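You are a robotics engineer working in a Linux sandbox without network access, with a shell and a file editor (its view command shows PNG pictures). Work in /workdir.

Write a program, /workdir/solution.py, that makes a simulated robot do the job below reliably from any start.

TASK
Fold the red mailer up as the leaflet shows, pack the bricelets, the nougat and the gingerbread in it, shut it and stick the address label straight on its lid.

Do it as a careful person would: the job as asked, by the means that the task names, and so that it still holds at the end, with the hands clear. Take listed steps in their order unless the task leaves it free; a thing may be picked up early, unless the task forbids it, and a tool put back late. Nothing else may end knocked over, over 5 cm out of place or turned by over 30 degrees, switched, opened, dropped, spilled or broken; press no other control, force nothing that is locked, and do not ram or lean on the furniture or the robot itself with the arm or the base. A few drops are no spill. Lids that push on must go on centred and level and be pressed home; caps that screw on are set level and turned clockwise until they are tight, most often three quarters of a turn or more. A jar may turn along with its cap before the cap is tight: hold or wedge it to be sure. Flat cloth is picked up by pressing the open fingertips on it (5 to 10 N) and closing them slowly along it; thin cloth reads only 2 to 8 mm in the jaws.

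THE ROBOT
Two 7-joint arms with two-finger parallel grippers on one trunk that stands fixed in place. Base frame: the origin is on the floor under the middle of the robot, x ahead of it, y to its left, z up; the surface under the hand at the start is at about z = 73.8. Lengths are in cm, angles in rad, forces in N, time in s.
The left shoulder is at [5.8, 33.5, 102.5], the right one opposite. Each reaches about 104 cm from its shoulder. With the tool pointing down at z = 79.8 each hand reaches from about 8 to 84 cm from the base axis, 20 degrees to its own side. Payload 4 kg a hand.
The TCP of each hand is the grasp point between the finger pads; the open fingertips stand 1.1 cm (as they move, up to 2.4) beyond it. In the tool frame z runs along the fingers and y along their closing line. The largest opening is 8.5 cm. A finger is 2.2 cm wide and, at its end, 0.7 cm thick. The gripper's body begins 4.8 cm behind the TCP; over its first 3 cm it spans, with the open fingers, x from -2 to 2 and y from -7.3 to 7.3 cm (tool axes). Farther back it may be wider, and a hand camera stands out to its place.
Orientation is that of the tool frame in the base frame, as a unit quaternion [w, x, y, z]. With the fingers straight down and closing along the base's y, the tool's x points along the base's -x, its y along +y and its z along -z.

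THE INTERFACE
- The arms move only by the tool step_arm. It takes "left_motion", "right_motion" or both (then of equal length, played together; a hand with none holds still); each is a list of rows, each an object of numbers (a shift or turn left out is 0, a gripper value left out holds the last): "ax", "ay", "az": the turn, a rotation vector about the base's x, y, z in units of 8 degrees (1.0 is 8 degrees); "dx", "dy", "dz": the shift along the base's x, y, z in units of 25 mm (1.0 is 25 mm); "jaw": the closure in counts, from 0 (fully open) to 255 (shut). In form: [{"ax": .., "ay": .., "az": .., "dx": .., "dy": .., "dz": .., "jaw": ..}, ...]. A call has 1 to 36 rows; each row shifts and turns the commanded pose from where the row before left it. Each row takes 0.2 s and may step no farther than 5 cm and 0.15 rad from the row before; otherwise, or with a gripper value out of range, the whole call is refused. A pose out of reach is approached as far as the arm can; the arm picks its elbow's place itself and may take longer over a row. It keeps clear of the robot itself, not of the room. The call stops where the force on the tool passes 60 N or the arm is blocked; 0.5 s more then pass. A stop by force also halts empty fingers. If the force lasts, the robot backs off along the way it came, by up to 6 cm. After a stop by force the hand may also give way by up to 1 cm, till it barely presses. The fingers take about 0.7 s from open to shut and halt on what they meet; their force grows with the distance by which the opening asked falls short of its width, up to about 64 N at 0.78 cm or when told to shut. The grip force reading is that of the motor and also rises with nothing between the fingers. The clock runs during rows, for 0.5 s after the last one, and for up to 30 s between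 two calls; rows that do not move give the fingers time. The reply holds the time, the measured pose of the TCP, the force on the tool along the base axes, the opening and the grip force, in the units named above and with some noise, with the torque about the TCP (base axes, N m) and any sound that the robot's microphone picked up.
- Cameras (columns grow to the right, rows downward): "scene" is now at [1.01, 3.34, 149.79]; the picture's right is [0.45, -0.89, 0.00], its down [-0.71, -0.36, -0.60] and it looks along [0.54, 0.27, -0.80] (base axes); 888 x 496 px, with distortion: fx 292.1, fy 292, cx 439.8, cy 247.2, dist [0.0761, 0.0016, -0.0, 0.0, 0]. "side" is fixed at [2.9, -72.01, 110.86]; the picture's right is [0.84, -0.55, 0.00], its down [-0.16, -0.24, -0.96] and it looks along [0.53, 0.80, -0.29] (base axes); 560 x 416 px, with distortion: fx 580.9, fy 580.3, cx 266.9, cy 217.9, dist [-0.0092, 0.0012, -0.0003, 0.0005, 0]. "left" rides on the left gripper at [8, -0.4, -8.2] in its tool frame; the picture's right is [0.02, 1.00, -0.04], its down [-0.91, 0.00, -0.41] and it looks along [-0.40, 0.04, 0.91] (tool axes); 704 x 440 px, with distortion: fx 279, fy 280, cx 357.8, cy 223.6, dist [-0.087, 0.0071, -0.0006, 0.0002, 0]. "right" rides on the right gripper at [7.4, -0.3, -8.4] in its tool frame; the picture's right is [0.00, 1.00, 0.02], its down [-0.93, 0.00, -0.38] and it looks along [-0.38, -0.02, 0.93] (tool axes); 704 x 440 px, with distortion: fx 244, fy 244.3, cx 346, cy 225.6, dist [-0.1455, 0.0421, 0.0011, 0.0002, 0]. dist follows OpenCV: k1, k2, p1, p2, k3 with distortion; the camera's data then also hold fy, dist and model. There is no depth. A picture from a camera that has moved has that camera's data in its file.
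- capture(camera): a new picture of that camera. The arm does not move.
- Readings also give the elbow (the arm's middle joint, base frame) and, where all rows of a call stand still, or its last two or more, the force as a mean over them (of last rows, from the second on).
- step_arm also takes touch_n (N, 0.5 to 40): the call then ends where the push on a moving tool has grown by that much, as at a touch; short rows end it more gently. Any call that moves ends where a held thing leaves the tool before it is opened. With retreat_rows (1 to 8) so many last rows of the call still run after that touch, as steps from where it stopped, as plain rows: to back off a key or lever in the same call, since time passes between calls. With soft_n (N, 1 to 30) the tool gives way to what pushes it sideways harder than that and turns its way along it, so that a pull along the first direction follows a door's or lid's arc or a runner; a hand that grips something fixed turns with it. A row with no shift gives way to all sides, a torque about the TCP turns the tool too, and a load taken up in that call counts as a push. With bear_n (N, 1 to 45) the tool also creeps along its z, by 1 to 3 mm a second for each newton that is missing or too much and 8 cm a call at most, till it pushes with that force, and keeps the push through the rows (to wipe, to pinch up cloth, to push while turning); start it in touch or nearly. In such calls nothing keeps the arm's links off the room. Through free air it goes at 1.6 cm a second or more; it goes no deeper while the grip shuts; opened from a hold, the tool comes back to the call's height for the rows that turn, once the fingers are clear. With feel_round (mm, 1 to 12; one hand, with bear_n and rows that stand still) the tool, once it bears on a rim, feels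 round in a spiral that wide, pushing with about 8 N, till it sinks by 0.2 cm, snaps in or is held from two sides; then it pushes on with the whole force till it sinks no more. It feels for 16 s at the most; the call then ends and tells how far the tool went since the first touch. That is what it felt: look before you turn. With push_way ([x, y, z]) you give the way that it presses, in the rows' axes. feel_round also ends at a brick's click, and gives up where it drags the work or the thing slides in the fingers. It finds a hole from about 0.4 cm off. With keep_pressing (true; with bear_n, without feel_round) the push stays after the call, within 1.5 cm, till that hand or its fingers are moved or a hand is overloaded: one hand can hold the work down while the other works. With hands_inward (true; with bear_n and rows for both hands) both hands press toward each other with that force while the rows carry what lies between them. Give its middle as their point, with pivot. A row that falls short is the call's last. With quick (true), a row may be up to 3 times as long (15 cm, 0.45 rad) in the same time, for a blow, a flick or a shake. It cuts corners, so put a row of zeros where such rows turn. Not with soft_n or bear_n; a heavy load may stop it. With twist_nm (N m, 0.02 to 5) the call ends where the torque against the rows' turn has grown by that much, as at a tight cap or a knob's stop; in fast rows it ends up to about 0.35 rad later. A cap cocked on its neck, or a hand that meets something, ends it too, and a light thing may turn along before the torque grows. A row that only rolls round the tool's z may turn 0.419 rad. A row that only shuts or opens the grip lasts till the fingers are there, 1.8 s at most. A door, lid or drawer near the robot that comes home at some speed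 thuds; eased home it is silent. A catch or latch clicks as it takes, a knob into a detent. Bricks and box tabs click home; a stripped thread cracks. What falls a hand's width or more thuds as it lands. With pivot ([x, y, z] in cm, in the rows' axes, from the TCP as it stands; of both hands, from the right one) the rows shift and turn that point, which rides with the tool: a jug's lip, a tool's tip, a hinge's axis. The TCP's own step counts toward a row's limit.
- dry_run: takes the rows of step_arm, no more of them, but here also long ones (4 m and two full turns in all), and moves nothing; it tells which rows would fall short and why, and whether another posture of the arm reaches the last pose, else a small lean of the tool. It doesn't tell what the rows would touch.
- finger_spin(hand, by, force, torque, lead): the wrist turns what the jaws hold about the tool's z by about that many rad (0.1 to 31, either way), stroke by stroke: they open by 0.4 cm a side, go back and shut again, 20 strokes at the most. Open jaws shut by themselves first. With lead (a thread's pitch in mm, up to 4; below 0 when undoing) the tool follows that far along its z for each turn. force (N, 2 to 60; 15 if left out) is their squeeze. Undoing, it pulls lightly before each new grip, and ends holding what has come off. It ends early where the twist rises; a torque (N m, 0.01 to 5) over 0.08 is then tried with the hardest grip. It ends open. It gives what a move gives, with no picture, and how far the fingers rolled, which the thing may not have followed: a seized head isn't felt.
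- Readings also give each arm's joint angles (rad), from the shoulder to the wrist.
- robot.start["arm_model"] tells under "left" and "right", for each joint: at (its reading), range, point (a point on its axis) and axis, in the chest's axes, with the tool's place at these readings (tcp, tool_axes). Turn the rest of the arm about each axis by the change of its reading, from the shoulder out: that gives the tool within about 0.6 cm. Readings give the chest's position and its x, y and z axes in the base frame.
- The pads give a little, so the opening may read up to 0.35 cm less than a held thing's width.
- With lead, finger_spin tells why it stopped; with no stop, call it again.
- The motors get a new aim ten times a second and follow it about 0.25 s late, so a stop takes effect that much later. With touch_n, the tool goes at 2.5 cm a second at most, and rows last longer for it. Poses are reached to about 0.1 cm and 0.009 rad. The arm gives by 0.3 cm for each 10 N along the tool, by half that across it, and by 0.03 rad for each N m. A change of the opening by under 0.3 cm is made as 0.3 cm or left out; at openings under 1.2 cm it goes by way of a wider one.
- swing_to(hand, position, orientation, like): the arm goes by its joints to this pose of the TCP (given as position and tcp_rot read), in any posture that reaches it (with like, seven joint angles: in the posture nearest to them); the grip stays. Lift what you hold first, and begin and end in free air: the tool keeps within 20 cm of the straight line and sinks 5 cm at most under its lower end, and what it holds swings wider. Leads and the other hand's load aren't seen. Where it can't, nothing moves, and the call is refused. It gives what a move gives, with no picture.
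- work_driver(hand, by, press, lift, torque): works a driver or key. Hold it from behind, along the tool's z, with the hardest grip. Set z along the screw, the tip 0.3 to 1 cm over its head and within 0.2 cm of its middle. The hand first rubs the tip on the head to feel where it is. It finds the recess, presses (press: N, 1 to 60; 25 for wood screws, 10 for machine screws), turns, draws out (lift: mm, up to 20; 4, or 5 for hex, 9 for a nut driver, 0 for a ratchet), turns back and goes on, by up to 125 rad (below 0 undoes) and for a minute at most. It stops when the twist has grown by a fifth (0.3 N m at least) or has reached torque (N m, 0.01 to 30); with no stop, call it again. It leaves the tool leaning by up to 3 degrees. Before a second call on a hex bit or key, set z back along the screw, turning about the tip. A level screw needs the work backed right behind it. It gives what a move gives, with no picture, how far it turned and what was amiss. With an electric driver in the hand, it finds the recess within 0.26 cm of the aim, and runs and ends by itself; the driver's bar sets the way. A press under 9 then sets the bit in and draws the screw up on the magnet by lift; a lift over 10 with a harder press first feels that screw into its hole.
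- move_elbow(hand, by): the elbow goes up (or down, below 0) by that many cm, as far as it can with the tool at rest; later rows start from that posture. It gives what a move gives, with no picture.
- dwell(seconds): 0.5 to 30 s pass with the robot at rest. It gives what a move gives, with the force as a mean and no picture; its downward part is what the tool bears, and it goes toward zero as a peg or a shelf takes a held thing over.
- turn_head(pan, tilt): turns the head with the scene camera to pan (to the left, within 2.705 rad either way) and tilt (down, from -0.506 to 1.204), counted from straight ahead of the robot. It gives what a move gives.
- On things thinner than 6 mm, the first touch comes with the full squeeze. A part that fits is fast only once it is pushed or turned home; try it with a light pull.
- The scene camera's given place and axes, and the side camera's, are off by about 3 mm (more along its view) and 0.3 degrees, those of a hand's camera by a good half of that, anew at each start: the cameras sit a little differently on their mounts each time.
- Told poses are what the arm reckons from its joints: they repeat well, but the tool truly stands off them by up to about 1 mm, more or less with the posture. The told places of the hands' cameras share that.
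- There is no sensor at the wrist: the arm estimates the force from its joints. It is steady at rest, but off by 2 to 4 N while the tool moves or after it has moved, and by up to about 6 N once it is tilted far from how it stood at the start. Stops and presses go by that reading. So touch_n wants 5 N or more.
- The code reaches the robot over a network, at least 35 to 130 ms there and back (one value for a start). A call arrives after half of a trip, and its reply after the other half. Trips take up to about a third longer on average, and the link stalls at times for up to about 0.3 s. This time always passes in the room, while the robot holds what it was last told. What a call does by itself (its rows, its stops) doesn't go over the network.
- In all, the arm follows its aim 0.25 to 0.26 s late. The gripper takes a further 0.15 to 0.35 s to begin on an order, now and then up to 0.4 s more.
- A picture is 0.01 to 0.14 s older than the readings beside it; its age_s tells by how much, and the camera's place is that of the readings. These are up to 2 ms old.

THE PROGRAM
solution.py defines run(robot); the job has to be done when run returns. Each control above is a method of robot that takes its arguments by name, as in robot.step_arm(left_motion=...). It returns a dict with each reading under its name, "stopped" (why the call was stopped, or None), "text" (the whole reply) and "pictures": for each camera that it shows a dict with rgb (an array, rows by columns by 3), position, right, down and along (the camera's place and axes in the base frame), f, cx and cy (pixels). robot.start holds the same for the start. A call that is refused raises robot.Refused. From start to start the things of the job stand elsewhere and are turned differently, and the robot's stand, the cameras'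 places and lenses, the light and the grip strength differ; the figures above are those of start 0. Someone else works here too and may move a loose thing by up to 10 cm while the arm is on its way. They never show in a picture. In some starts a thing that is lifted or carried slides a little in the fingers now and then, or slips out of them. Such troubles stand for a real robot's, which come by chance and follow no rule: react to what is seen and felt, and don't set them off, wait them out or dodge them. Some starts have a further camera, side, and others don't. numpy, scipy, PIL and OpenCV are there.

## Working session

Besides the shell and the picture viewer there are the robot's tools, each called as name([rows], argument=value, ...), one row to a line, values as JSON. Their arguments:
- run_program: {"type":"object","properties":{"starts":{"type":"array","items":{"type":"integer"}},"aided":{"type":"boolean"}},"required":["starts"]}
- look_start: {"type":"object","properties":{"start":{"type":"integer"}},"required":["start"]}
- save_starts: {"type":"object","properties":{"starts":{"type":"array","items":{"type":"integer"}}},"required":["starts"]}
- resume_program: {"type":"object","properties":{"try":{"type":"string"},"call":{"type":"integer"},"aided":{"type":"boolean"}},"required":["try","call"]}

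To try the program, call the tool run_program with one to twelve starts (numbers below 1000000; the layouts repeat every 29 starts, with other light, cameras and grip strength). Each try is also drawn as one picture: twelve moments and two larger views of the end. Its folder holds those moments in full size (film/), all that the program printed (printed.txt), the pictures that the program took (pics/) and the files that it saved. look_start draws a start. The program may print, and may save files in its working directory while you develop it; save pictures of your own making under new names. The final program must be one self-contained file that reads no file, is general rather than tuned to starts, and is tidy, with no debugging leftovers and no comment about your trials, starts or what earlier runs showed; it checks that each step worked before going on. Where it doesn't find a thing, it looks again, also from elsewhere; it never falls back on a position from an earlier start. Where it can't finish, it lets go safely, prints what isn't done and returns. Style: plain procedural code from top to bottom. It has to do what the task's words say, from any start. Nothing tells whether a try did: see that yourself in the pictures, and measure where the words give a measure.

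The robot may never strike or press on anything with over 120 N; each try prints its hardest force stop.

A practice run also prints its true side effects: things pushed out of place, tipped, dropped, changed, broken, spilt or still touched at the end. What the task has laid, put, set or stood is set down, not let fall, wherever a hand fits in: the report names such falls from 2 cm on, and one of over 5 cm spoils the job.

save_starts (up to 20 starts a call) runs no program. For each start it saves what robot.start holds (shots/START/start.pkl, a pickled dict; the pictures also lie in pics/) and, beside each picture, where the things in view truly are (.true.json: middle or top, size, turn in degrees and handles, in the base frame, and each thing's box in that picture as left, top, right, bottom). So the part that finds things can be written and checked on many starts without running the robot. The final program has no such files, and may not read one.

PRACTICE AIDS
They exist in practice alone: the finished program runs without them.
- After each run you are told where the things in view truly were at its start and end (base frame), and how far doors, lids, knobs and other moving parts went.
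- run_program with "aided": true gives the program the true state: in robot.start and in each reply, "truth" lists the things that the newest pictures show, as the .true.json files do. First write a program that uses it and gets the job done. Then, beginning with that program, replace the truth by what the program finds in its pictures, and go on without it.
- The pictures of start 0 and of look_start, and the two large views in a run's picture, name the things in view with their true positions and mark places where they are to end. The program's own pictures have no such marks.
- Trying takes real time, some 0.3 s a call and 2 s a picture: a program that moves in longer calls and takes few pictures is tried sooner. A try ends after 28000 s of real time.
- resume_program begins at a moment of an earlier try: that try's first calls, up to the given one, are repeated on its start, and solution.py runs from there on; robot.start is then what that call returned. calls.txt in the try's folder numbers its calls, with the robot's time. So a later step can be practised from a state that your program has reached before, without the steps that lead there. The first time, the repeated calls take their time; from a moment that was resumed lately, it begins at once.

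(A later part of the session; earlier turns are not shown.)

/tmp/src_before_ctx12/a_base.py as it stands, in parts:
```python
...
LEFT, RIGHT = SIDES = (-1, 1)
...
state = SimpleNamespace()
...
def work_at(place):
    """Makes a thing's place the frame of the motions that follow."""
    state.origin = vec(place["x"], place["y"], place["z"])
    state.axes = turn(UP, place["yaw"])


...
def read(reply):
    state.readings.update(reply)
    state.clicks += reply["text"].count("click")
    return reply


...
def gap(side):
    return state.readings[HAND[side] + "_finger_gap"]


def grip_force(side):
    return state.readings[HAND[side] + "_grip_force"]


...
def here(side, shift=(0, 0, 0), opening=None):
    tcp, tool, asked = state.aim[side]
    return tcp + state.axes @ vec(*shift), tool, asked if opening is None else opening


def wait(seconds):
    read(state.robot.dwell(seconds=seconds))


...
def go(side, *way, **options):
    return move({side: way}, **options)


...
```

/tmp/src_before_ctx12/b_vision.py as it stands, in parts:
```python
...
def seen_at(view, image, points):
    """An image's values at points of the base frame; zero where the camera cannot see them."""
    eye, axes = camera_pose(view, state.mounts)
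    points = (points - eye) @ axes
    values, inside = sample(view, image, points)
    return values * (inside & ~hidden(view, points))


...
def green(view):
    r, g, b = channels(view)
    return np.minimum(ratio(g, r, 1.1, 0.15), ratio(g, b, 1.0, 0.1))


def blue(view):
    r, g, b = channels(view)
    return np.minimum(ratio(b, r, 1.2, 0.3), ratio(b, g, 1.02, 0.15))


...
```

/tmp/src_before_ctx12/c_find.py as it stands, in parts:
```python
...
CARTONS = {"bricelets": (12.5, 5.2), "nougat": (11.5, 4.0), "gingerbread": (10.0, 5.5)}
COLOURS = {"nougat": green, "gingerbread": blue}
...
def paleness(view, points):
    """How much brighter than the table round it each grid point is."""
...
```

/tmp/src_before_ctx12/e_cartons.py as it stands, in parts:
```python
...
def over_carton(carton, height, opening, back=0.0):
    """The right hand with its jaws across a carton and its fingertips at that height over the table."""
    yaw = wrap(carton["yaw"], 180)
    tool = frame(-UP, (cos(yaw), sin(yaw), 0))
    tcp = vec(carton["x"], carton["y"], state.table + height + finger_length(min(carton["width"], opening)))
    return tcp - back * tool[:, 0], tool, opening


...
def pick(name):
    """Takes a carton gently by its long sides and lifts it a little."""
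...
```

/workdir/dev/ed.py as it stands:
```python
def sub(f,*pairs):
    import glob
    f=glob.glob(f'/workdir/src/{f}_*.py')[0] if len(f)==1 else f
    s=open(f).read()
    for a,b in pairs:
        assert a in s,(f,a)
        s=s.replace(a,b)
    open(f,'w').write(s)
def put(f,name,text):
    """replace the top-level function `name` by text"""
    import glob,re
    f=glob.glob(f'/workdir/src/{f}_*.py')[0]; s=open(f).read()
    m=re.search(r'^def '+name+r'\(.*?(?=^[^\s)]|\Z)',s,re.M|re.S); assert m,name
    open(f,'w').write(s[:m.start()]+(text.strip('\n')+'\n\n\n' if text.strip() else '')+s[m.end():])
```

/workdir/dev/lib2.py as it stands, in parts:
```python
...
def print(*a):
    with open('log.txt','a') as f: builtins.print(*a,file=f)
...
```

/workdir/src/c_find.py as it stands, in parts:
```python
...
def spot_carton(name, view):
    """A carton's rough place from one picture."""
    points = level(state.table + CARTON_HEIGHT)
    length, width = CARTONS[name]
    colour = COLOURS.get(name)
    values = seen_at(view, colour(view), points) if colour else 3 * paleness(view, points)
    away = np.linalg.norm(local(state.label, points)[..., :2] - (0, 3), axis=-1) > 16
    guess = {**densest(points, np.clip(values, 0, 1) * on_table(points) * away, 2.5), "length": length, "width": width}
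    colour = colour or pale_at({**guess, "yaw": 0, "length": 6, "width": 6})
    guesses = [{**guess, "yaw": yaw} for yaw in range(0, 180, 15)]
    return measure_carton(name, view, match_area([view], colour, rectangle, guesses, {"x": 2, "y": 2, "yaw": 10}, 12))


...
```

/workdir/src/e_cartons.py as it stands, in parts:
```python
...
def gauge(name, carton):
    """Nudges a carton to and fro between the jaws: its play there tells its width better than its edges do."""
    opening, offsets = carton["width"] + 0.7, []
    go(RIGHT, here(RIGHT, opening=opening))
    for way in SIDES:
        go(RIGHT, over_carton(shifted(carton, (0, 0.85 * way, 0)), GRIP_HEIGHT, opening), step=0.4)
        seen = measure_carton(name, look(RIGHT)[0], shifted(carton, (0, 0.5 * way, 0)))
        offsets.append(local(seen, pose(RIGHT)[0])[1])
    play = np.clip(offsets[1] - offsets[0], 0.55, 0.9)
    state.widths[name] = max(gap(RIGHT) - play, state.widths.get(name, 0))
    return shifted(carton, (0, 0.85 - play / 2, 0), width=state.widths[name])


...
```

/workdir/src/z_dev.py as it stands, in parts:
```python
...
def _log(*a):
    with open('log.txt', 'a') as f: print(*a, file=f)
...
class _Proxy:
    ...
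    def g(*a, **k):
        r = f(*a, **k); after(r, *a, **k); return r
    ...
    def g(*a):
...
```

View /tmp/v1.png

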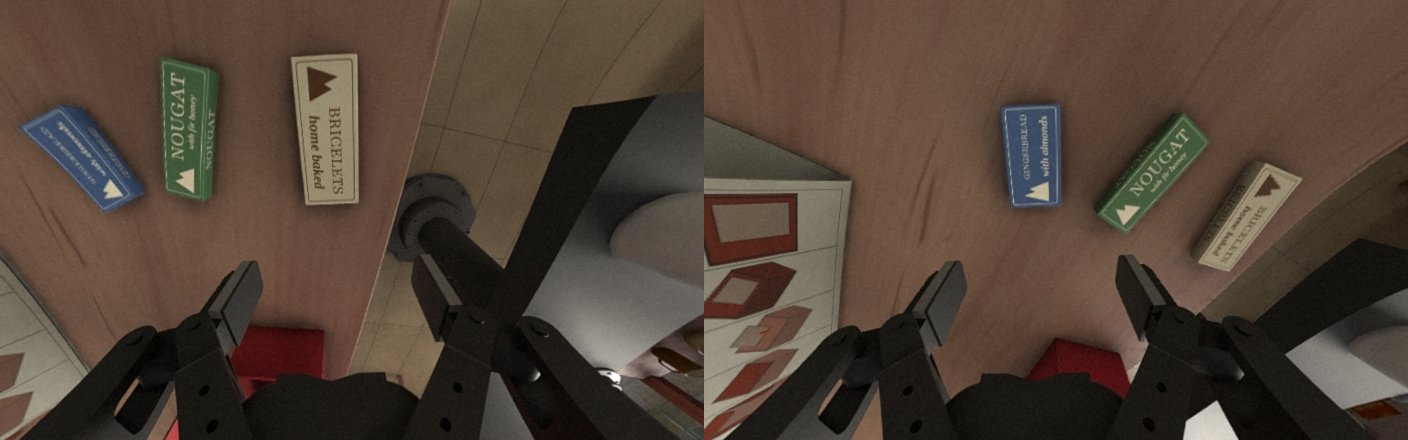

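```bash
cd /workdir && cat > dev/lifts <<'E'
#!/usr/bin/env python3
import sys,re,glob
for a in sys.argv[1:]:
  for f in sorted(glob.glob(f'/workdir/runs/{a}_*/log.txt')):
    out=[];name=''
    for l in open(f):
        m=re.match(r'=([bng])[a-z]+ .*\[[0-9.]+, ([0-9.]+),',l)
        if m and not l.startswith('=box'): name=m[1]+m[2]
        m=re.match(r'#\d+ (\w+):(\d+) .*R\([^)]*\) g(\S+)',l)
        if m and m[1]=='gauge' and (not out or out[-1][1:]): out.append([name])
        if m and out and (m[1]=='squeeze' or prev=='squeeze' or (m[1]=='pack' and prev=='pick')): out[-1].append(m[3])
        if 'crack' in l: out[-1].append('CRACK')
        if m: prev=m[1]
    print(f.split('start')[1][:-8],' | '.join(' '.join([o[0]]+o[2:]) for o in out))
E
chmod +x dev/lifts; dev/lifts 064 067; ls runs/067_start93/film; sed -n 1,60p dev/x_exp063.py | cut -c1-200
```

```text
16 b5.2 5.01/4.9 5.01/4.8 5.01/4.3 | b5.2 5.01/4.4 5.01/4.7 5.01/4.4 5.01/4.3 | n3.8 3.51/5.1 3.51/6.2 3.51/5.0 3.51/5.1 | g5.6 5.43/6.5 5.43/6.6 5.43/5.4 5.43/5.9
18 g5.3 5.28/16.0 5.28/16.3 5.28/15.7 | b5.2 5.11/0.3 5.11/0.4 5.11/0.0 5.04/12.5 5.04/12.3 5.04/12.1 5.04/12.3 | n3.8 3.71/19.8 3.71/19.2 3.71/19.0 3.71/18.9 | g5.3 5.25/2.4 5.28/2.3 5.28/3.0 5.28/3.0
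42 b5.2 5.16/5.3 5.16/4.5 5.16/4.8 5.16/4.9 | n4.0 4.00/2.7 4.00/3.0 4.00/0.1 | n4.0 4.00/5.5 3.97/5.6 3.97/5.2 3.97/5.1 | g5.8 5.75/4.6 5.75/4.2 5.75/4.2 5.75/4.3
43 b5.2 5.12/25.0 5.12/25.1 5.08/24.3 | g5.3 5.24/3.9 5.24/3.7 5.24/4.1 | b5.2 5.08/25.1 5.08/25.7 5.08/25.5 5.08/25.4 | n4.1 4.04/17.8 4.04/17.8 4.04/17.5 4.04/17.8 | g5.3 5.20/18.6 5.20/18.6 5.20/17.9 5.20/18.1
46 
68 
46 b5.2 5.12/13.7 5.12/13.5 5.12/12.6 5.12/13.1 | n4.2 4.09/9.5 4.87/0.3 CRACK 3.91/0.4 3.63/12.3 3.63/12.5 3.63/12.1 3.63/12.8 | g5.4 5.27/22.1 5.27/21.9 5.27/22.1 5.27/21.3
68 b5.2 5.17/9.7 5.17/9.5 5.17/10.1 5.17/9.9 | n3.9 3.81/15.3 3.81/14.7 3.81/15.2 3.81/14.6 | g5.6 5.47/16.5 5.47/16.2 5.47/15.7 5.47/16.2
70 n4.1 4.01/5.4 4.01/5.2 4.01/5.3 | b5.2 5.17/8.6 5.17/8.4 5.11/7.7 5.11/8.0 | n4.1 4.01/5.3 4.01/5.2 4.01/5.6 4.01/5.3 | g5.5 5.43/8.1 5.43/9.0 5.40/7.8 5.40/8.2
87 b5.2 5.12/4.7 5.12/5.2 5.12/5.5 | n3.8 3.68/4.5 3.68/5.2 3.68/4.6 | g5.2 5.16/5.8 5.16/5.9 5.16/6.1 | b5.2 5.12/5.4 5.12/6.0 5.12/5.1 5.12/6.0 | n3.8 3.76/1.8 3.76/1.4 3.76/0.9 3.76/1.4 | g5.2 5.20/4.7 5.20/4.7 5.16/4.6 5.16/3.9
93 b5.2 5.21/1.3 5.21/1.5 5.21/1.4 5.21/0.8 | n3.8 3.74/5.0 3.74/5.7 3.67/0.2 | n3.8 3.74/5.8 3.74/5.2 3.71/0.1 | n3.8 3.74/4.8 3.74/5.3 3.67/0.2 | n3.8 3.81/5.2 3.81/3.9 3.74/0.0 | n3.8 3.74/5.6 3.74/5.4 3.74/0.0 | n3.8 3.74/6.1 3.74/6.3 3.71/0.1 | n3.8 3.81/4.8 3.81/4.1 3.81/0.1
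96 b5.2 5.16/6.8 5.16/6.9 5.16/6.3 | g5.1 5.04/7.0 5.04/6.3 5.04/6.9
00_0s.png
01_37s.png
02_39s.png
03_68s.png
04_121s.png
05_167s.png
06_241s.png
07_282s.png
08_340s.png
09_379s.png
10_473s.png
11_528s.png
def make_room():
    import random
    work_at(state.box); rnd = random.Random(3)
    def now(): return f"{gap(RIGHT):.2f}/{grip_force(RIGHT):.1f}" + ('C' if 'crack' in state.readings['text'] else '') + ('L' if 'left the tool' in state.readings['text'] else '')
    for name in CARTONS:
        try: s = pick(name)
        except Trouble: continue
        W = s['width']; first = now()
        go(RIGHT, over_carton(s, 0.45, state.aim[RIGHT][2]))
        W = min(W, gap(RIGHT) + 0.06)
        _log('FIRST', name, f"{s['width']:.2f}", first)
        def wp(g, h=0.45): return over_carton({**s, 'width': W}, h, g)
        for k in range(80):
            d, mode = 0.15, rnd.choice('uuvvod')
            G = W - d + 0.55; A = W - d; tr = []
            t = state.readings['t']
            go(RIGHT, wp(G, 0.5))
            up = {'u': [0, 0.1], 'v': [0, 0.22], 'o': [0, 0, 0.15], 'd': [0.22, 0]}[mode]
            go(RIGHT, *[wp(A + e, 0.48 - 0.02 * i) for i, e in enumerate(up)])
            F, sh = grip_force(RIGHT), gap(RIGHT) - A; tr.append(now())
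            wait(0.5); F2, sh2 = grip_force(RIGHT), gap(RIGHT) - A; tr.append(now())
            _log('EXP', name[0], mode, f"{A:.2f} {sh:.2f} {F:.1f} {sh2:.2f} {F2:.1f}", *tr)
            if F2 < 0.5 and mode in 'ud' and abs(sh2) < 0.2: W -= 0.12
        go(RIGHT, here(RIGHT, opening=W + 1.2)); go(RIGHT, here(RIGHT, (0, 0, 9)))
```

```bash
cd /workdir; dev/lg 067 93 8 '^=nougat' | cut -c1-140 | head -12; sed -n '/#223 /,/#228 /p' runs/067_start93/log.txt | grep -v "^=" | cut -c1-120 | head; python3 - <<'E'
import glob
from PIL import Image
fs=sorted(glob.glob('/workdir/runs/067_start93/pics/*right.png'))[-4:]
ims=[Image.open(f) for f in (fs[0],fs[3])]
o=Image.new('RGB',(1408,440)); [o.paste(im,(704*i,0)) for i,im in enumerate(ims)]; o.save('/tmp/v1.png'); print(fs)
E
```

```text
=nougat x=58.00 y=-36.76 z=76.47 length=10.7 width=3.55 yaw=70.6 fit=1.00 | err (0.0 -0.1 0.8) -0.4 [11.0, 3.8, 1.6] t0
=nougat x=58.23 y=-36.54 z=76.47 length=10.7 width=3.47 yaw=72.1 fit=1.00 | err (0.2 0.2 0.8) 1.1 [11.0, 3.8, 1.6] t0
=nougat x=58.85 y=-36.69 z=76.47 length=10.6 width=3.46 yaw=70.2 fit=1.00 | err (0.2 0.2 0.8) 0.2 [11.0, 3.8, 1.6] t0
=nougat x=57.66 y=-36.30 z=76.47 length=10.6 width=3.47 yaw=70.2 fit=1.00 | err (0.2 0.2 0.8) 0.2 [11.0, 3.8, 1.6] t0
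=nougat x=57.56 y=-36.43 z=76.47 length=10.7 width=3.59 yaw=70.0 fit=1.00 | err (0.1 -0.1 0.8) -0.0 [11.0, 3.8, 1.6] t0
=nougat x=57.65 y=-36.16 z=76.47 length=10.6 width=3.49 yaw=70.2 fit=1.00 | err (0.1 0.1 0.8) 0.2 [11.0, 3.8, 1.6] t0
=nougat x=58.35 y=-36.34 z=76.47 length=10.6 width=3.48 yaw=69.7 fit=1.00 | err (0.1 0.3 0.8) -0.3 [11.0, 3.8, 1.6] t0
=nougat x=57.16 y=-35.87 z=76.47 length=10.6 width=3.47 yaw=70.1 fit=1.00 | err (0.2 0.2 0.8) 0.1 [11.0, 3.8, 1.6] t0
=nougat x=57.01 y=-36.27 z=76.47 length=10.7 width=3.57 yaw=69.7 fit=1.00 | err (0.0 -0.2 0.8) -0.3 [11.0, 3.8, 1.6] t0
=nougat x=57.12 y=-35.99 z=76.47 length=10.6 width=3.47 yaw=70.3 fit=1.00 | err (0.1 0.1 0.8) 0.3 [11.0, 3.8, 1.6] t0
=nougat x=57.80 y=-36.18 z=76.47 length=10.6 width=3.47 yaw=69.5 fit=1.00 | err (0.2 0.2 0.8) -0.5 [11.0, 3.8, 1.6] t0
=nougat x=56.61 y=-35.75 z=76.47 length=10.6 width=3.47 yaw=69.8 fit=1.00 | err (0.2 0.2 0.8) -0.2 [11.0, 3.8, 1.6] t0
#223 squeeze:877 L(-29.9 -4.7 30.9) g8.47/0.1 F(-1 -1 0) R(36.7 3.6 0.5) g3.74/5.7 F(-1 -0 3) | (-0.1 0.4 0.1) -0 t0 lfe
#224 pick:904 R(36.6 3.6 3.0) g3.67/0.2 F(0 -1 0) | (-0.1 0.4 0.1) -0 t0 lfe=90 lwt=88 rbe=90 rfe=90 riw=91 row=90 rwt=8
#225 pick:907 R(36.6 3.6 3.2) g4.97/0.0 F(0 -1 0) | (-0.1 0.4 0.1) -0 t0 lfe=90 lwt=88 rbe=90 rfe=90 riw=91 row=90 rwt=8
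#226 pick:908 R(36.6 3.5 12.0) g4.97/0.1 F(-0 -1 2) | (-0.1 0.4 0.1) -0 t0 lfe=90 lwt=88 rbe=90 rfe=90 riw=91 row=90 rwt
#227 pick:888 R(42.5 2.3 12.2) g8.50/0.2 F(-1 -0 0) | (-0.1 0.4 0.1) -0 t0 lfe=90 lwt=88 rbe=90 rfe=90 riw=91 row=90 rwt
#229 pick:900 R(36.5 3.8 3.8) g5.00/0.0 F(1 -1 1) | (-0.1 0.4 0.1) -0 t0 lfe=90 lwt=88 rbe=90 rfe=90 riw=91 row=90 rwt=8
#231 pick:902 R(36.5 3.7 0.7) g5.00/0.1 F(-0 1 2) | (-0.1 0.4 0.1) -0 t0 lfe=90 lwt=88 rbe=90 rfe=90 riw=91 row=90 rwt=8
#232 gauge:858 R(36.5 3.7 0.6) g4.30/0.0 F(-0 1 2) | (-0.1 0.4 0.1) -0 t0 lfe=90 lwt=88 rbe=90 rfe=90 riw=91 row=90 rwt=
#233 gauge:860 R(36.8 4.5 0.6) g4.30/0.0 F(0 -0 -0) | (-0.1 0.4 0.1) -0 t0 lfe=90 lwt=88 rbe=90 rfe=90 riw=91 row=90 rwt
#235 gauge:860 R(36.2 2.9 0.5) g4.30/0.1 F(1 1 -0) | (-0.1 0.4 0.1) -0 t0 lfe=90 lwt=88 rbe=90 rfe=90 riw=91 row=90 rwt=
['/workdir/runs/067_start93/pics/341_right.png', '/workdir/runs/067_start93/pics/343_right.png', '/workdir/runs/067_start93/pics/347_right.png', '/workdir/runs/067_start93/pics/349_right.png']
```

View /tmp/v1.png

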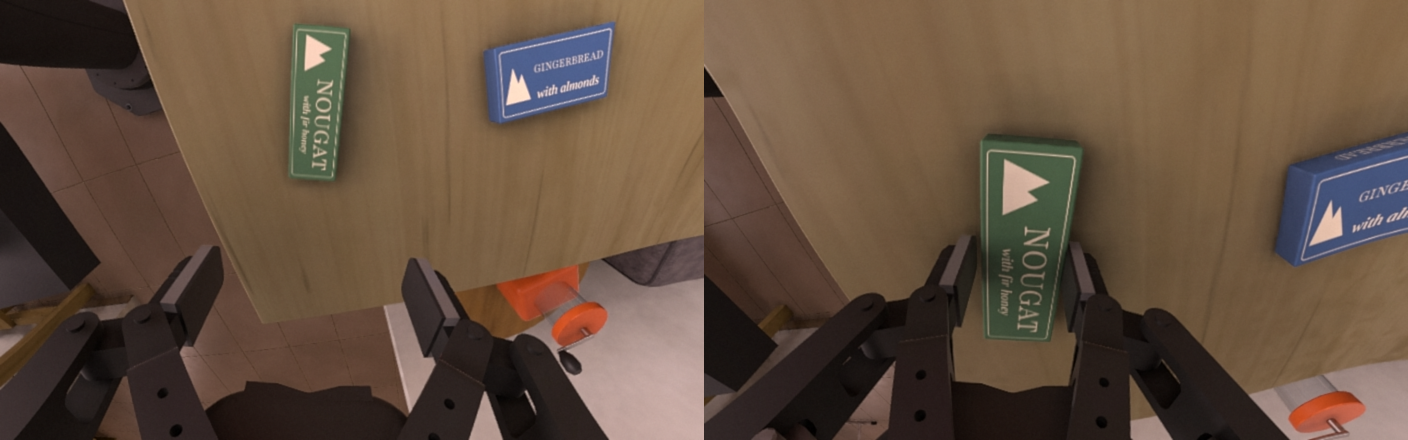

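```bash
cd /workdir && for r in runs/063_* runs/062_* runs/067_* runs/064_*; do echo -n "$(basename $r | cut -c1-3,10-):$(grep -oE "R\([^)]*\) g0.00/[0-9.]+" $r/log.txt | tail -1 | sed 's/.*\///') "; done; echo; python3 - <<'E'
import glob,collections,numpy as np
for f in sorted(glob.glob('/workdir/runs/063_*/log.txt')):
    D=collections.defaultdict(list)
    for l in open(f):
        if l.startswith('EXP'):
            p=l.split(); D[p[1],p[2]].append([float(x) for x in p[3:8]]+['C' in l[4:]])
    print(f[-18:-8])
    for k,v in sorted(D.items()):
        a=np.array(v); print(' ',*k,len(a),'short',np.percentile(a[:,3],[10,50,90]).round(2),'F',np.percentile(a[:,4],[0,25,50,75,100]).round(1),'ev',int(a[:,5].sum()))
E
```

```text
06316: 06360: 06215: 06216: 06231: 06260: 06746:74.9 06768:52.8 06770:26.3 06787:29.4 06793:13.7 06796:25.1 06416:62.5 06418:68.0 06442:18.0 06443:74.9 06446:84.5 06468:52.9 
63_start16
  b d 14 short [-0.05  0.06  0.09] F [0.1 0.8 1.8 3.3 6.4] ev 0
  b o 18 short [0.   0.06 0.09] F [0.  0.8 2.4 3.2 4. ] ev 0
  b u 22 short [0.   0.06 0.09] F [0.1 0.4 1.  1.8 5.1] ev 1
  b v 26 short [0.09 0.33 0.36] F [0.  0.  0.1 0.8 2.7] ev 0
  g d 16 short [0.   0.04 0.08] F [ 0.   0.2  2.5  4.2 10.1] ev 1
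  g o 13 short [0.03 0.06 0.09] F [0.1 0.6 1.9 2.2 5. ] ev 0
  g u 20 short [0.06 0.08 0.09] F [0.  1.3 2.3 3.3 5. ] ev 0
  g v 31 short [0.09 0.3  0.33] F [0.  0.  0.1 0.1 5.2] ev 0
  n d 12 short [0.03 0.03 0.06] F [0.4 1.6 2.2 3.2 5.3] ev 0
  n o 17 short [0.03 0.06 0.07] F [0.1 1.7 2.5 2.8 5.4] ev 0
  n u 23 short [0.03 0.06 0.06] F [0.1 1.  1.4 2.  2.6] ev 1
  n v 28 short [0.06 0.3  0.33] F [0.  0.  0.1 0.9 3.1] ev 0
63_start60
  b d 14 short [0.14 0.15 0.23] F [ 0.1  5.7  6.2  8.9 10.8] ev 0
  b o 18 short [0.01 0.14 0.23] F [ 0.   2.1  5.9  7.5 10.5] ev 0
  b u 22 short [0.06 0.14 0.23] F [ 0.   5.4  5.9  6.9 10.2] ev 0
  b v 26 short [0.14 0.23 0.23] F [ 0.   5.7  7.2 10.  11.1] ev 0
  g d 16 short [0.15 0.16 0.16] F [5.2 5.6 5.8 6.1 9.2] ev 0
  g o 13 short [0.16 0.16 0.16] F [ 5.1  5.8  6.   6.1 11.6] ev 0
  g u 20 short [0.13 0.16 0.16] F [5.  5.6 5.8 6.  6.4] ev 0
  g v 31 short [0.16 0.16 0.16] F [0.1 5.6 5.8 6.  6.3] ev 0
  n d 12 short [0.1  0.17 0.17] F [5.2 5.6 5.9 6.2 7.1] ev 0
  n o 17 short [0.17 0.17 0.17] F [5.3 5.7 5.9 6.2 6.6] ev 0
  n u 23 short [0.17 0.17 0.17] F [4.9 5.6 5.8 6.  6.3] ev 0
  n v 28 short [0.17 0.17 0.17] F [5.2 5.6 5.8 6.  6.5] ev 0
```

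```bash
cd /workdir && grep -h "^EXP" runs/063_start16/log.txt | grep -A1 "C" | cut -c1-90; echo; for s in 15 16 31 60; do echo "062_$s n=$(grep -c '^EXP' runs/062_start$s/log.txt) crack=$(grep -c crack runs/062_start$s/log.txt)"; done; grep -h "^EXP" runs/062_start16/log.txt | awk 'NR<=14' | cut -c1-110; echo; grep -h "^EXP" runs/062_start60/log.txt | awk 'NR<=10' | cut -c1-110; for f in $(grep -l crack runs/0[45]*/log.txt); do echo -n "$(echo $f | cut -c6-17) Fmax $(grep -oE "R\([^)]*\) g0.00/[0-9.]+" $f | tail -1 | sed 's/.*\///'): "; grep -B3 -A1 -m1 crack $f | grep -oE "R\([^)]*\) g[0-9.]+/[0-9.]+|crack" | sed 's/.* g//' | tr '\n' ' '; echo; done
```

```text
EXP b u 4.83 0.21 0.1 0.21 0.1 5.04/0.1C 5.04/0.1
EXP b o 4.83 0.00 0.8 0.00 0.5 4.83/0.8 4.83/0.5
--
EXP n u 3.30 0.21 0.0 0.21 0.1 3.51/0.0C 3.51/0.1
EXP n v 3.30 0.33 0.1 0.33 0.1 3.63/0.1 3.63/0.1
--
EXP g d 5.22 -0.45 35.7 -0.03 0.0 4.77/35.7C 5.19/0.0
EXP g v 5.10 0.30 0.0 0.30 0.0 5.40/0.0 5.40/0.0

062_15 n=128 crack=3
062_16 n=128 crack=3
062_31 n=128 crack=3
062_60 n=192 crack=3
EXP b f 4.92 -0.09 4.6 -0.09 5.1 4.83/4.6 4.83/5.1
EXP b t 4.92 0.00 1.4 0.00 1.9 t4.92/0.9Lz-0 4.92/1.4 4.92/1.9
EXP b t 4.92 -0.03 3.9 -0.03 3.5 t4.89/6.8z22 4.89/3.9 4.89/3.5
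EXP b f 4.92 0.03 0.6 0.03 0.8 4.95/0.6 4.95/0.8
EXP b f 4.92 0.03 0.9 0.03 0.9 4.95/0.9 4.95/0.9
EXP b t 4.92 -0.03 2.3 -0.03 2.5 t4.95/7.3z22 4.89/2.3 4.89/2.5
EXP b t 4.92 -0.03 2.2 -0.03 2.4 t4.89/1.7Lz0 4.89/2.2 4.89/2.4
EXP b w 4.92 0.03 0.0 0.03 0.1 w0.40z1 4.95/0.0 4.95/0.1
EXP b t 4.92 -0.09 5.0 -0.09 4.9 t4.92/10.2z21 4.83/5.0 4.83/4.9
EXP b p 4.92 0.00 1.1 0.00 0.9 4.92/1.1 4.92/0.9
EXP b t 4.92 -0.03 3.2 -0.03 3.1 t4.92/9.2z22 4.89/3.2 4.89/3.1
EXP b p 4.92 0.03 1.4 0.03 0.3 4.95/1.4 4.95/0.3
EXP b t 4.80 -0.03 5.8 -0.03 4.8 t4.71/5.5CLz1 4.77/5.8 4.77/4.8
EXP b f 4.80 0.03 0.8 0.03 0.6 4.83/0.8 4.83/0.6

EXP b f 5.02 0.13 3.7 0.13 4.2 5.15/3.7 5.15/4.2
EXP b t 5.02 0.13 5.4 0.13 5.4 t5.33/13.2z24 5.15/5.4 5.15/5.4
EXP b t 5.02 0.09 5.2 0.09 4.9 t5.29/9.1z25 5.11/5.2 5.11/4.9
EXP b f 5.02 0.09 5.1 0.09 5.2 5.11/5.1 5.11/5.2
EXP b f 5.02 0.09 5.6 0.09 5.8 5.11/5.6 5.11/5.8
EXP b t 5.02 0.09 6.9 0.09 6.8 t5.15/9.0z29 5.11/6.9 5.11/6.8
EXP b t 5.02 -0.02 0.1 -0.02 0.0 t4.68/31.6Cz30 5.00/0.1L 5.00/0.0
EXP b w 4.90 0.00 0.1 0.00 0.0 w0.44z1 4.90/0.1 4.90/0.0
EXP b t 4.90 -0.11 0.0 -0.11 0.1 t6.12/10.4z21 4.79/0.0L 4.79/0.1
EXP b p 4.78 0.01 0.0 0.01 0.0 4.79/0.0 4.79/0.0
041_start0/l Fmax 50.9: 6.80/0.0 4.48/26.1 crack 5.04/0.0 
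042_start0/l Fmax : 6.80/0.1 4.52/29.7 crack 6.32/0.0 
043_start1/l Fmax 36.4: 5.16/1.8 5.48/0.1 5.04/0.1 crack 5.36/0.0 
044_start0/l Fmax : 5.99/0.1 4.72/5.5 crack 
044_start1/l Fmax : 5.20/0.9 4.96/0.1 crack 
045_start0/l Fmax : 5.40/0.1 4.68/5.4 crack 
045_start1/l Fmax : 4.96/1.0 4.72/0.0 crack 
046_start0/l Fmax : 3.56/1.9 3.89/0.2 3.31/6.6 crack 3.37/6.1 
050_start8/l Fmax 63.5: 3.84/24.9 3.80/0.0 crack 5.40/0.1 
050_start9/l Fmax 52.6: 4.96/22.1 4.81/0.1 crack 6.59/0.1 
054_start36/ Fmax 53.9: 5.28/21.7 5.16/0.2 crack 6.76/0.1 
059_start16/ Fmax : 5.43/0.0 4.89/0.0 crack 5.19/0.1 
```

```bash
cd /workdir
python3 - <<'E'
exec(open('dev/ed.py').read())
sub('c',('''    colour = COLOURS.get(name)
    values = seen_at(view, colour(view), points) if colour else 3 * paleness(view, points)
''','''    colour = COLOURS.get(name)
    if colour:
        values = seen_at(view, colour(view), points)
    else:
        values = 3 * paleness(view, points) * (seen_at(view, np.maximum(green(view), blue(view)), points) < 0)
'''))
sub('e',('play = np.clip(offsets[1] - offsets[0], 0.55, 0.9)','play = np.clip(offsets[1] - offsets[0], 0.35, 0.9)'))
E
cat > src/x_exp.py <<'E'
def make_room():
    import random
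    work_at(state.box); rnd = random.Random(5)
    def now(): return f"{gap(RIGHT):.2f}/{grip_force(RIGHT):.1f}" + ('C' if 'crack' in state.readings['text'] else '') + ('L' if 'left the tool' in state.readings['text'] else '')
    go(RIGHT, here(RIGHT, opening=0)); wait(0.5); _log('FMAX', now())
    for seq in ([5, 4.9, 4.8, 4.7, 4.6, 4.5, 4.4], [5.5, 5.3, 5.3, 5.3, 5.1, 5.1, 5.3, 5.3], [6, (5.4, 5.5), 5.5, 5.6, 5.7], [6.5, (5.9, 6.1), 6.1, 6.1]):
        tr = []
        for g in seq:
            go(RIGHT, *[here(RIGHT, (0, 0, 0.05 * (i + 1)), x) for i, x in enumerate(np.atleast_1d(g))]); tr.append(f"{g}>{now()}")
        _log('AIR', *tr)
    for name in CARTONS:
        try: s = pick(name)
        except Trouble: continue
        first, g0 = now(), gap(RIGHT)
        go(RIGHT, over_carton(s, 0.45, state.aim[RIGHT][2]))
        _log('FIRST', name, f"{s['width']:.2f}", first)
        W = g0; G = [g0]
        def wp(g, h=0.45): return over_carton({**s, 'width': W}, h, g)
        for k in range(60):
            d1 = rnd.choice([0.15, 0.22, 0.29, 0.36])
            s2 = rnd.choice([-0.08, -0.02, 0.04]) if k < 45 else rnd.choice([0.14, 0.22])
            if k >= 45: d1 = rnd.choice([s2, s2 + 0.22])
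            lift = rnd.choice('kg'); tr = []
            go(RIGHT, wp(g0 - d1 + 0.6 + 0.15 * (d1 > 0.3), 0.5))
            go(RIGHT, wp(g0 - d1, 0.47), wp(g0 - s2, 0.44)); tr.append(now())
            if grip_force(RIGHT) > 2: G.append(gap(RIGHT))
            go(RIGHT, wp(g0 - s2 if lift == 'k' else gap(RIGHT) - 0.03, 0.6)); tr.append(now())
            _log('EXP', name[0], k, f"{g0:.2f}", d1, s2, lift, *tr)
            if 'C' in ''.join(tr): break
            g0 = float(np.mean(G[-8:]))
        go(RIGHT, here(RIGHT, opening=W + 1.2)); go(RIGHT, here(RIGHT, (0, 0, 9)))
def holding(): return True


E
dev/mk 1
```

```text
(no output)
```

run_program(starts=[46,93,9,36], aided=true)

```text
start 46: the program ran to its end; ended at 717 s after 610 calls; force stops 0; side effects: gp nougat broken; gp ginger broken; picture: runs/068_start46/film.png
truly, at the start (base frame, cm): red mailer middle [40.7, 2.6, 75.0], turned -105.0 degrees; bricelets middle [39.1, -36.7, 75.7], turned -114.0 degrees; red mailer inside top [41.1, 2.5, 75.1], turned -105.0 degrees; nougat middle [48.1, -38.5, 75.7], turned -103.0 degrees; gingerbread middle [58.3, -36.9, 75.6], turned -155.0 degrees; address label middle [51.2, 36.4, 82.4], turned -98.0 degrees; red mailer left back ear middle [52.6, 11.5, 75.0], turned to 0.0 degrees (shut 90.0, open 0.0); red mailer back wall middle [49.8, 0.2, 75.0], turned to -0.0 degrees (shut 90.0, open 0.0); red mailer left lid wing middle [61.8, 8.7, 75.0], turned to 0.0 degrees (shut 90.0, open 0.0); red mailer lid middle [58.8, -2.2, 75.0], turned to 0.0 degrees (shut 90.0, open 0.0); red mailer left outer wall middle [43.9, 15.1, 75.0], turned to -0.0 degrees (shut 90.0, open 0.0); red mailer left wall top middle [44.9, 18.8, 75.0],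 turned to 0.0 degrees (shut 90.0, open 0.0); red mailer tuck flap middle [67.6, -4.5, 75.0], turned to -0.0 degrees (shut 90.0, open 0.0); red mailer left inner wall middle [45.9, 22.5, 75.0], turned to 0.0 degrees (shut 90.0, open 0.0); red mailer right back ear middle [46.7, -11.1, 75.0], turned to 0.0 degrees (shut 90.0, open 0.0); red mailer right lid wing middle [56.1, -13.1, 75.0], turned to 0.0 degrees (shut 90.0, open 0.0)
truly, at the end (base frame, cm): red mailer middle [40.7, 2.5, 75.0], turned -105.0 degrees; bricelets middle [38.5, -37.0, 75.7], turned -114.0 degrees; red mailer inside top [41.1, 2.4, 75.1], turned -105.0 degrees; nougat middle [47.5, -38.2, 75.7], turned -104.0 degrees; gingerbread middle [58.1, -36.4, 75.6], turned -155.0 degrees; address label middle [51.2, 36.4, 82.4], turned -98.0 degrees; label feeder middle [54.9, 35.8, 78.6], turned -98.0 degrees; red mailer right lid wing middle [56.1, -13.2, 75.0], turned to 0.0 degrees (shut 90.0, open 0.0); red mailer left inner wall middle [45.9, 22.4, 75.0], turned to -0.0 degrees (shut 90.0, open 0.0); red mailer left wall top middle [45.0, 18.7, 75.0], turned to 0.0 degrees (shut 90.0, open 0.0); red mailer right back ear middle [46.8, -11.2, 75.0], turned to 0.0 degrees (shut 90.0, open 0.0); red mailer left outer wall middle [44.0, 15.0, 75.0], turned to -0.0 degrees (shut 90.0, open 0.0); red mailer right inner wall middle [35.5, -17.4, 75.0], turned to -0.0 degrees (shut 90.0, open 0.0); red mailer left back ear middle [52.7, 11.4, 75.0], turned to 0.0 degrees (shut 90.0, open 0.0); red mailer left front ear middle [34.7, 16.1, 75.0], turned to 0.0 degrees (shut 90.0, open 0.0); red mailer right wall top middle [36.5, -13.8, 75.0], turned to -0.0 degrees (shut 90.0, open 0.0)
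truly, parts that move: red mailer left back ear turns from 90 (shut) to 0 (open) degrees: 0 at the start, 0 to 0 on the way, 0 at the end; red mailer back wall turns from 90 (shut) to 0 (open) degrees: -0 at the start, -0 to -0 on the way, -0 at the end; red mailer left lid wing turns from 90 (shut) to 0 (open) degrees: 0 at the start, 0 to 0 on the way, 0 at the end; red mailer lid turns from 90 (shut) to 0 (open) degrees: 0 at the start, 0 to 0 on the way, 0 at the end; red mailer left outer wall turns from 90 (shut) to 0 (open) degrees: -0 at the start, -0 to -0 on the way, -0 at the end; red mailer left wall top turns from 90 (shut) to 0 (open) degrees: 0 at the start, 0 to 0 on the way, 0 at the end; red mailer tuck flap turns from 90 (shut) to 0 (open) degrees: -0 at the start, -0 to -0 on the way, 0 at the end; red mailer left inner wall turns from 90 (shut) to 0 (open) degrees: 0 at the start, 0 to 0 on the way, -0 at the end
The mailer is folded, packed, shut and labelled.

start 93: the program ran to its end; ended at 816 s after 646 calls; force stops 0; side effects: none; picture: runs/068_start93/film.png
truly, at the start (base frame, cm): red mailer middle [58.0, 1.2, 75.0], turned -93.0 degrees; bricelets middle [49.7, -32.3, 75.7], turned -101.0 degrees; red mailer inside top [58.4, 1.1, 75.1], turned -93.0 degrees; nougat middle [58.0, -36.7, 75.7], turned -109.0 degrees; gingerbread middle [73.8, -37.2, 75.7], turned 1.0 degrees; address label middle [67.7, 35.7, 82.4], turned -60.0 degrees; red mailer front wall middle [48.6, 1.6, 75.0], turned to 0.0 degrees (shut 90.0, open 0.0); red mailer left front ear middle [49.3, 13.3, 75.0], turned to -0.0 degrees (shut 90.0, open 0.0); red mailer right inner wall middle [57.1, -19.4, 75.0], turned to 0.0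 degrees (shut 90.0, open 0.0); red mailer left outer wall middle [58.6, 14.1, 75.0], turned to -0.0 degrees (shut 90.0, open 0.0); red mailer right wall top middle [57.3, -15.6, 75.0], turned to 0.0 degrees (shut 90.0, open 0.0); red mailer left wall top middle [58.8, 17.9, 75.0], turned to 0.0 degrees (shut 90.0, open 0.0); red mailer right front ear middle [48.2, -10.1, 75.0], turned to -0.0 degrees (shut 90.0, open 0.0); red mailer left inner wall middle [58.9, 21.7, 75.0], turned to 0.0 degrees (shut 90.0, open 0.0); red mailer right outer wall middle [57.5, -11.8, 75.0], turned to -0.0 degrees (shut 90.0, open 0.0); red mailer left back ear middle [67.8, 12.4, 75.0], turned to 0.0 degrees (shut 90.0, open 0.0)
truly, at the end (base frame, cm): red mailer middle [58.1, 1.1, 75.0], turned -93.0 degrees; bricelets middle [49.1, -32.6, 75.7], turned -102.0 degrees; red mailer inside top [58.5, 1.0, 75.1], turned -93.0 degrees; nougat middle [57.4, -36.7, 75.7], turned -109.0 degrees; gingerbread middle [73.2, -36.8, 75.7], turned 1.0 degrees; address label middle [67.7, 35.7, 82.4], turned -60.0 degrees; red mailer right inner wall middle [57.2, -19.5, 75.0], turned to 0.0 degrees (shut 90.0, open 0.0); red mailer left inner wall middle [59.0, 21.6, 75.0], turned to -0.0 degrees (shut 90.0, open 0.0); red mailer right lid wing middle [76.5, -11.0, 75.0], turned to 0.0 degrees (shut 90.0, open 0.0); red mailer right wall top middle [57.4, -15.7, 75.0], turned to 0.0 degrees (shut 90.0, open 0.0); red mailer right back ear middle [66.9, -11.0, 75.0], turned to 0.0 degrees (shut 90.0, open 0.0); red mailer left wall top middle [58.8, 17.8, 75.0], turned to -0.0 degrees (shut 90.0, open 0.0); label feeder middle [71.0, 37.5, 78.6], turned -60.0 degrees; red mailer left front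 ear middle [49.3, 13.2, 75.0], turned to 0.0 degrees (shut 90.0, open 0.0); red mailer left outer wall middle [58.7, 14.0, 75.0], turned to -0.0 degrees (shut 90.0, open 0.0); red mailer right outer wall middle [57.5, -11.9, 75.0], turned to -0.0 degrees (shut 90.0, open 0.0)
truly, parts that move: red mailer front wall turns from 90 (shut) to 0 (open) degrees: 0 at the start, 0 to 0 on the way, 0 at the end; red mailer left front ear turns from 90 (shut) to 0 (open) degrees: -0 at the start, -0 to -0 on the way, 0 at the end; red mailer right inner wall turns from 90 (shut) to 0 (open) degrees: 0 at the start, 0 to 0 on the way, 0 at the end; red mailer left outer wall turns from 90 (shut) to 0 (open) degrees: -0 at the start, -0 to -0 on the way, -0 at the end; red mailer right wall top turns from 90 (shut) to 0 (open) degrees: 0 at the start, 0 to 0 on the way, 0 at the end; red mailer left wall top turns from 90 (shut) to 0 (open) degrees: 0 at the start, 0 to 0 on the way, -0 at the end; red mailer right front ear turns from 90 (shut) to 0 (open) degrees: -0 at the start, -0 to -0 on the way, 0 at the end; red mailer left inner wall turns from 90 (shut) to 0 (open) degrees: 0 at the start, 0 to 0 on the way, -0 at the end
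The mailer is folded, packed, shut and labelled.

start 9: the program ran to its end; ended at 609 s after 519 calls; force stops 0; side effects: gp nougat broken; gp ginger broken; picture: runs/068_start9/film.png
truly, at the start (base frame, cm): red mailer middle [58.4, -3.9, 73.9], turned -64.0 degrees; bricelets middle [48.3, -39.5, 74.6], turned 94.0 degrees; red mailer inside top [58.8, -3.7, 74.0], turned -64.0 degrees; nougat middle [59.2, -41.0, 74.6], turned -104.0 degrees; gingerbread middle [67.5, -34.8, 74.6], turned -66.0 degrees; address label middle [57.2, 30.4, 81.3], turned -95.0 degrees; red mailer left front ear middle [44.9, 2.6, 73.9], turned to -0.0 degrees (shut 90.0, open 0.0); red mailer left outer wall middle [52.8, 7.8, 73.9], turned to -0.0 degrees (shut 90.0, open 0.0); red mailer left wall top middle [51.1, 11.2, 73.9], turned to 0.0 degrees (shut 90.0, open 0.0); red mailer left inner wall middle [49.5, 14.6, 73.9], turned to 0.0 degrees (shut 90.0, open 0.0); red mailer front wall middle [49.9, -8.0, 73.9], turned to 0.0 degrees (shut 90.0, open 0.0); red mailer left back ear middle [61.7, 10.7, 73.9], turned to 0.0 degrees (shut 90.0, open 0.0); red mailer back wall middle [66.9, 0.2, 73.9], turned to -0.0 degrees (shut 90.0, open 0.0); red mailer right front ear middle [55.1, -18.5, 73.9], turned to -0.0 degrees (shut 90.0, open 0.0); label feeder middle [61.0, 30.1, 77.5], turned -95.0 degrees; red mailer left lid wing middle [70.5, 14.4, 73.9], turned to 0.0 degrees (shut 90.0, open 0.0)
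truly, at the end (base frame, cm): red mailer middle [58.4, -3.9, 73.9], turned -64.0 degrees; bricelets middle [47.7, -39.5, 74.6], turned 94.0 degrees; red mailer inside top [58.8, -3.7, 74.0], turned -64.0 degrees; nougat middle [57.4, -50.2, 74.6], turned -105.0 degrees; gingerbread middle [67.1, -35.2, 74.6], turned -66.0 degrees; address label middle [57.2, 30.4, 81.3], turned -95.0 degrees; red mailer right inner wall middle [67.3, -22.4, 73.9], turned to 0.0 degrees (shut 90.0, open 0.0); red mailer right wall top middle [65.7, -19.0, 73.9], turned to 0.0 degrees (shut 90.0, open 0.0); red mailer right outer wall middle [64.0, -15.5, 73.9], turned to -0.0 degrees (shut 90.0, open 0.0); red mailer right front ear middle [55.1, -18.5, 73.9], turned to -0.0 degrees (shut 90.0, open 0.0); label feeder middle [61.0, 30.1, 77.5], turned -95.0 degrees; red mailer right back ear middle [71.9, -10.4, 73.9], turned to 0.0 degrees (shut 90.0, open 0.0); red mailer left inner wall middle [49.5, 14.6, 73.9], turned to 0.0 degrees (shut 90.0, open 0.0); red mailer left wall top middle [51.1, 11.2, 73.9], turned to 0.0 degrees (shut 90.0, open 0.0); red mailer front wall middle [49.9, -8.0, 73.9], turned to 0.0 degrees (shut 90.0, open 0.0); red mailer right lid wing middle [80.3, -5.8, 73.9], turned to 0.0 degrees (shut 90.0, open 0.0)
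truly, parts that move: red mailer left front ear turns from 90 (shut) to 0 (open) degrees: -0 at the start, -0 to -0 on the way, -0 at the end; red mailer left outer wall turns from 90 (shut) to 0 (open) degrees: -0 at the start, -0 to -0 on the way, -0 at the end; red mailer left wall top turns from 90 (shut) to 0 (open) degrees: 0 at the start, 0 to 0 on the way, 0 at the end; red mailer left inner wall turns from 90 (shut) to 0 (open) degrees: 0 at the start, 0 to 0 on the way, 0 at the end; red mailer front wall turns from 90 (shut) to 0 (open) degrees: 0 at the start, 0 to 0 on the way, 0 at the end; red mailer left back ear turns from 90 (shut) to 0 (open) degrees: 0 at the start, 0 to 0 on the way, 0 at the end; red mailer back wall turns from 90 (shut) to 0 (open) degrees: -0 at the start, -0 to -0 on the way, -0 at the end; red mailer right front ear turns from 90 (shut) to 0 (open) degrees: -0 at the start, -0 to -0 on the way, -0 at the end
The mailer is folded, packed, shut and labelled.

start 36: the program ran to its end; ended at 644 s after 524 calls; force stops 0; side effects: gp wafers broken; gp nougat broken; picture: runs/068_start36/film.png
truly, at the start (base frame, cm): red mailer middle [53.3, 5.5, 73.1], turned -114.0 degrees; bricelets middle [50.4, -33.8, 73.9], turned 142.0 degrees; red mailer inside top [53.7, 5.4, 73.2], turned -114.0 degrees; nougat middle [60.8, -28.5, 73.8], turned -87.0 degrees; gingerbread middle [70.1, -24.7, 73.8], turned -76.0 degrees; address label middle [61.4, 40.5, 80.5], turned -92.0 degrees; red mailer left front ear middle [49.6, 20.0, 73.1], turned to -0.0 degrees (shut 90.0, open 0.0); red mailer left outer wall middle [58.6, 17.4, 73.1], turned to -0.0 degrees (shut 90.0, open 0.0); red mailer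 left wall top middle [60.1, 20.9, 73.1], turned to 0.0 degrees (shut 90.0, open 0.0); red mailer front wall middle [44.7, 9.4, 73.1], turned to 0.0 degrees (shut 90.0, open 0.0); red mailer left inner wall middle [61.7, 24.3, 73.1], turned to 0.0 degrees (shut 90.0, open 0.0); red mailer left back ear middle [66.5, 12.4, 73.1], turned to 0.0 degrees (shut 90.0, open 0.0); red mailer back wall middle [61.9, 1.7, 73.1], turned to -0.0 degrees (shut 90.0, open 0.0); red mailer right inner wall middle [44.9, -13.2, 73.1], turned to 0.0 degrees (shut 90.0, open 0.0); label feeder middle [65.2, 40.3, 76.8], turned -92.0 degrees; red mailer right wall top middle [46.5, -9.8, 73.1], turned to 0.0 degrees (shut 90.0, open 0.0)
truly, at the end (base frame, cm): red mailer middle [53.4, 5.5, 73.1], turned -114.0 degrees; bricelets middle [50.2, -34.3, 73.9], turned 142.0 degrees; red mailer inside top [53.8, 5.3, 73.2], turned -114.0 degrees; nougat middle [60.2, -27.9, 73.8], turned -86.0 degrees; gingerbread middle [68.2, -38.5, 73.8], turned -80.0 degrees; address label middle [61.4, 40.5, 80.5], turned -92.0 degrees; red mailer right lid wing middle [66.0, -12.4, 73.1], turned to 0.0 degrees (shut 90.0, open 0.0); red mailer left front ear middle [49.7, 20.0, 73.1], turned to 0.0 degrees (shut 90.0, open 0.0); label feeder middle [65.2, 40.3, 76.8], turned -92.0 degrees; red mailer left inner wall middle [61.8, 24.3, 73.1], turned to -0.0 degrees (shut 90.0, open 0.0); red mailer left wall top middle [60.2, 20.8, 73.1], turned to -0.0 degrees (shut 90.0, open 0.0); red mailer left outer wall middle [58.7, 17.3, 73.1], turned to -0.0 degrees (shut 90.0, open 0.0); red mailer right back ear middle [57.1, -9.0, 73.1], turned to 0.0 degrees (shut 90.0, open 0.0); lantern crank middle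 [81.3, -69.1, 74.6], turned to -0.0 degrees (shut 0.0, open 360.0); red mailer front wall middle [44.8, 9.3, 73.1], turned to 0.0 degrees (shut 90.0, open 0.0); cylinder holder middle [71.4, -40.1, 57.5], turned -85.0 degrees
truly, parts that move: red mailer left front ear turns from 90 (shut) to 0 (open) degrees: -0 at the start, -0 to -0 on the way, 0 at the end; red mailer left outer wall turns from 90 (shut) to 0 (open) degrees: -0 at the start, -0 to -0 on the way, -0 at the end; red mailer left wall top turns from 90 (shut) to 0 (open) degrees: 0 at the start, 0 to 0 on the way, -0 at the end; red mailer front wall turns from 90 (shut) to 0 (open) degrees: 0 at the start, 0 to 0 on the way, 0 at the end; red mailer left inner wall turns from 90 (shut) to 0 (open) degrees: 0 at the start, 0 to 0 on the way, -0 at the end; red mailer left back ear turns from 90 (shut) to 0 (open) degrees: 0 at the start, 0 to 0 on the way, 0 at the end; red mailer back wall turns from 90 (shut) to 0 (open) degrees: -0 at the start, -0 to -0 on the way, -0 at the end; red mailer right inner wall turns from 90 (shut) to 0 (open) degrees: 0 at the start, 0 to 0 on the way, -0 at the end
The mailer is folded, packed, shut and labelled.
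```

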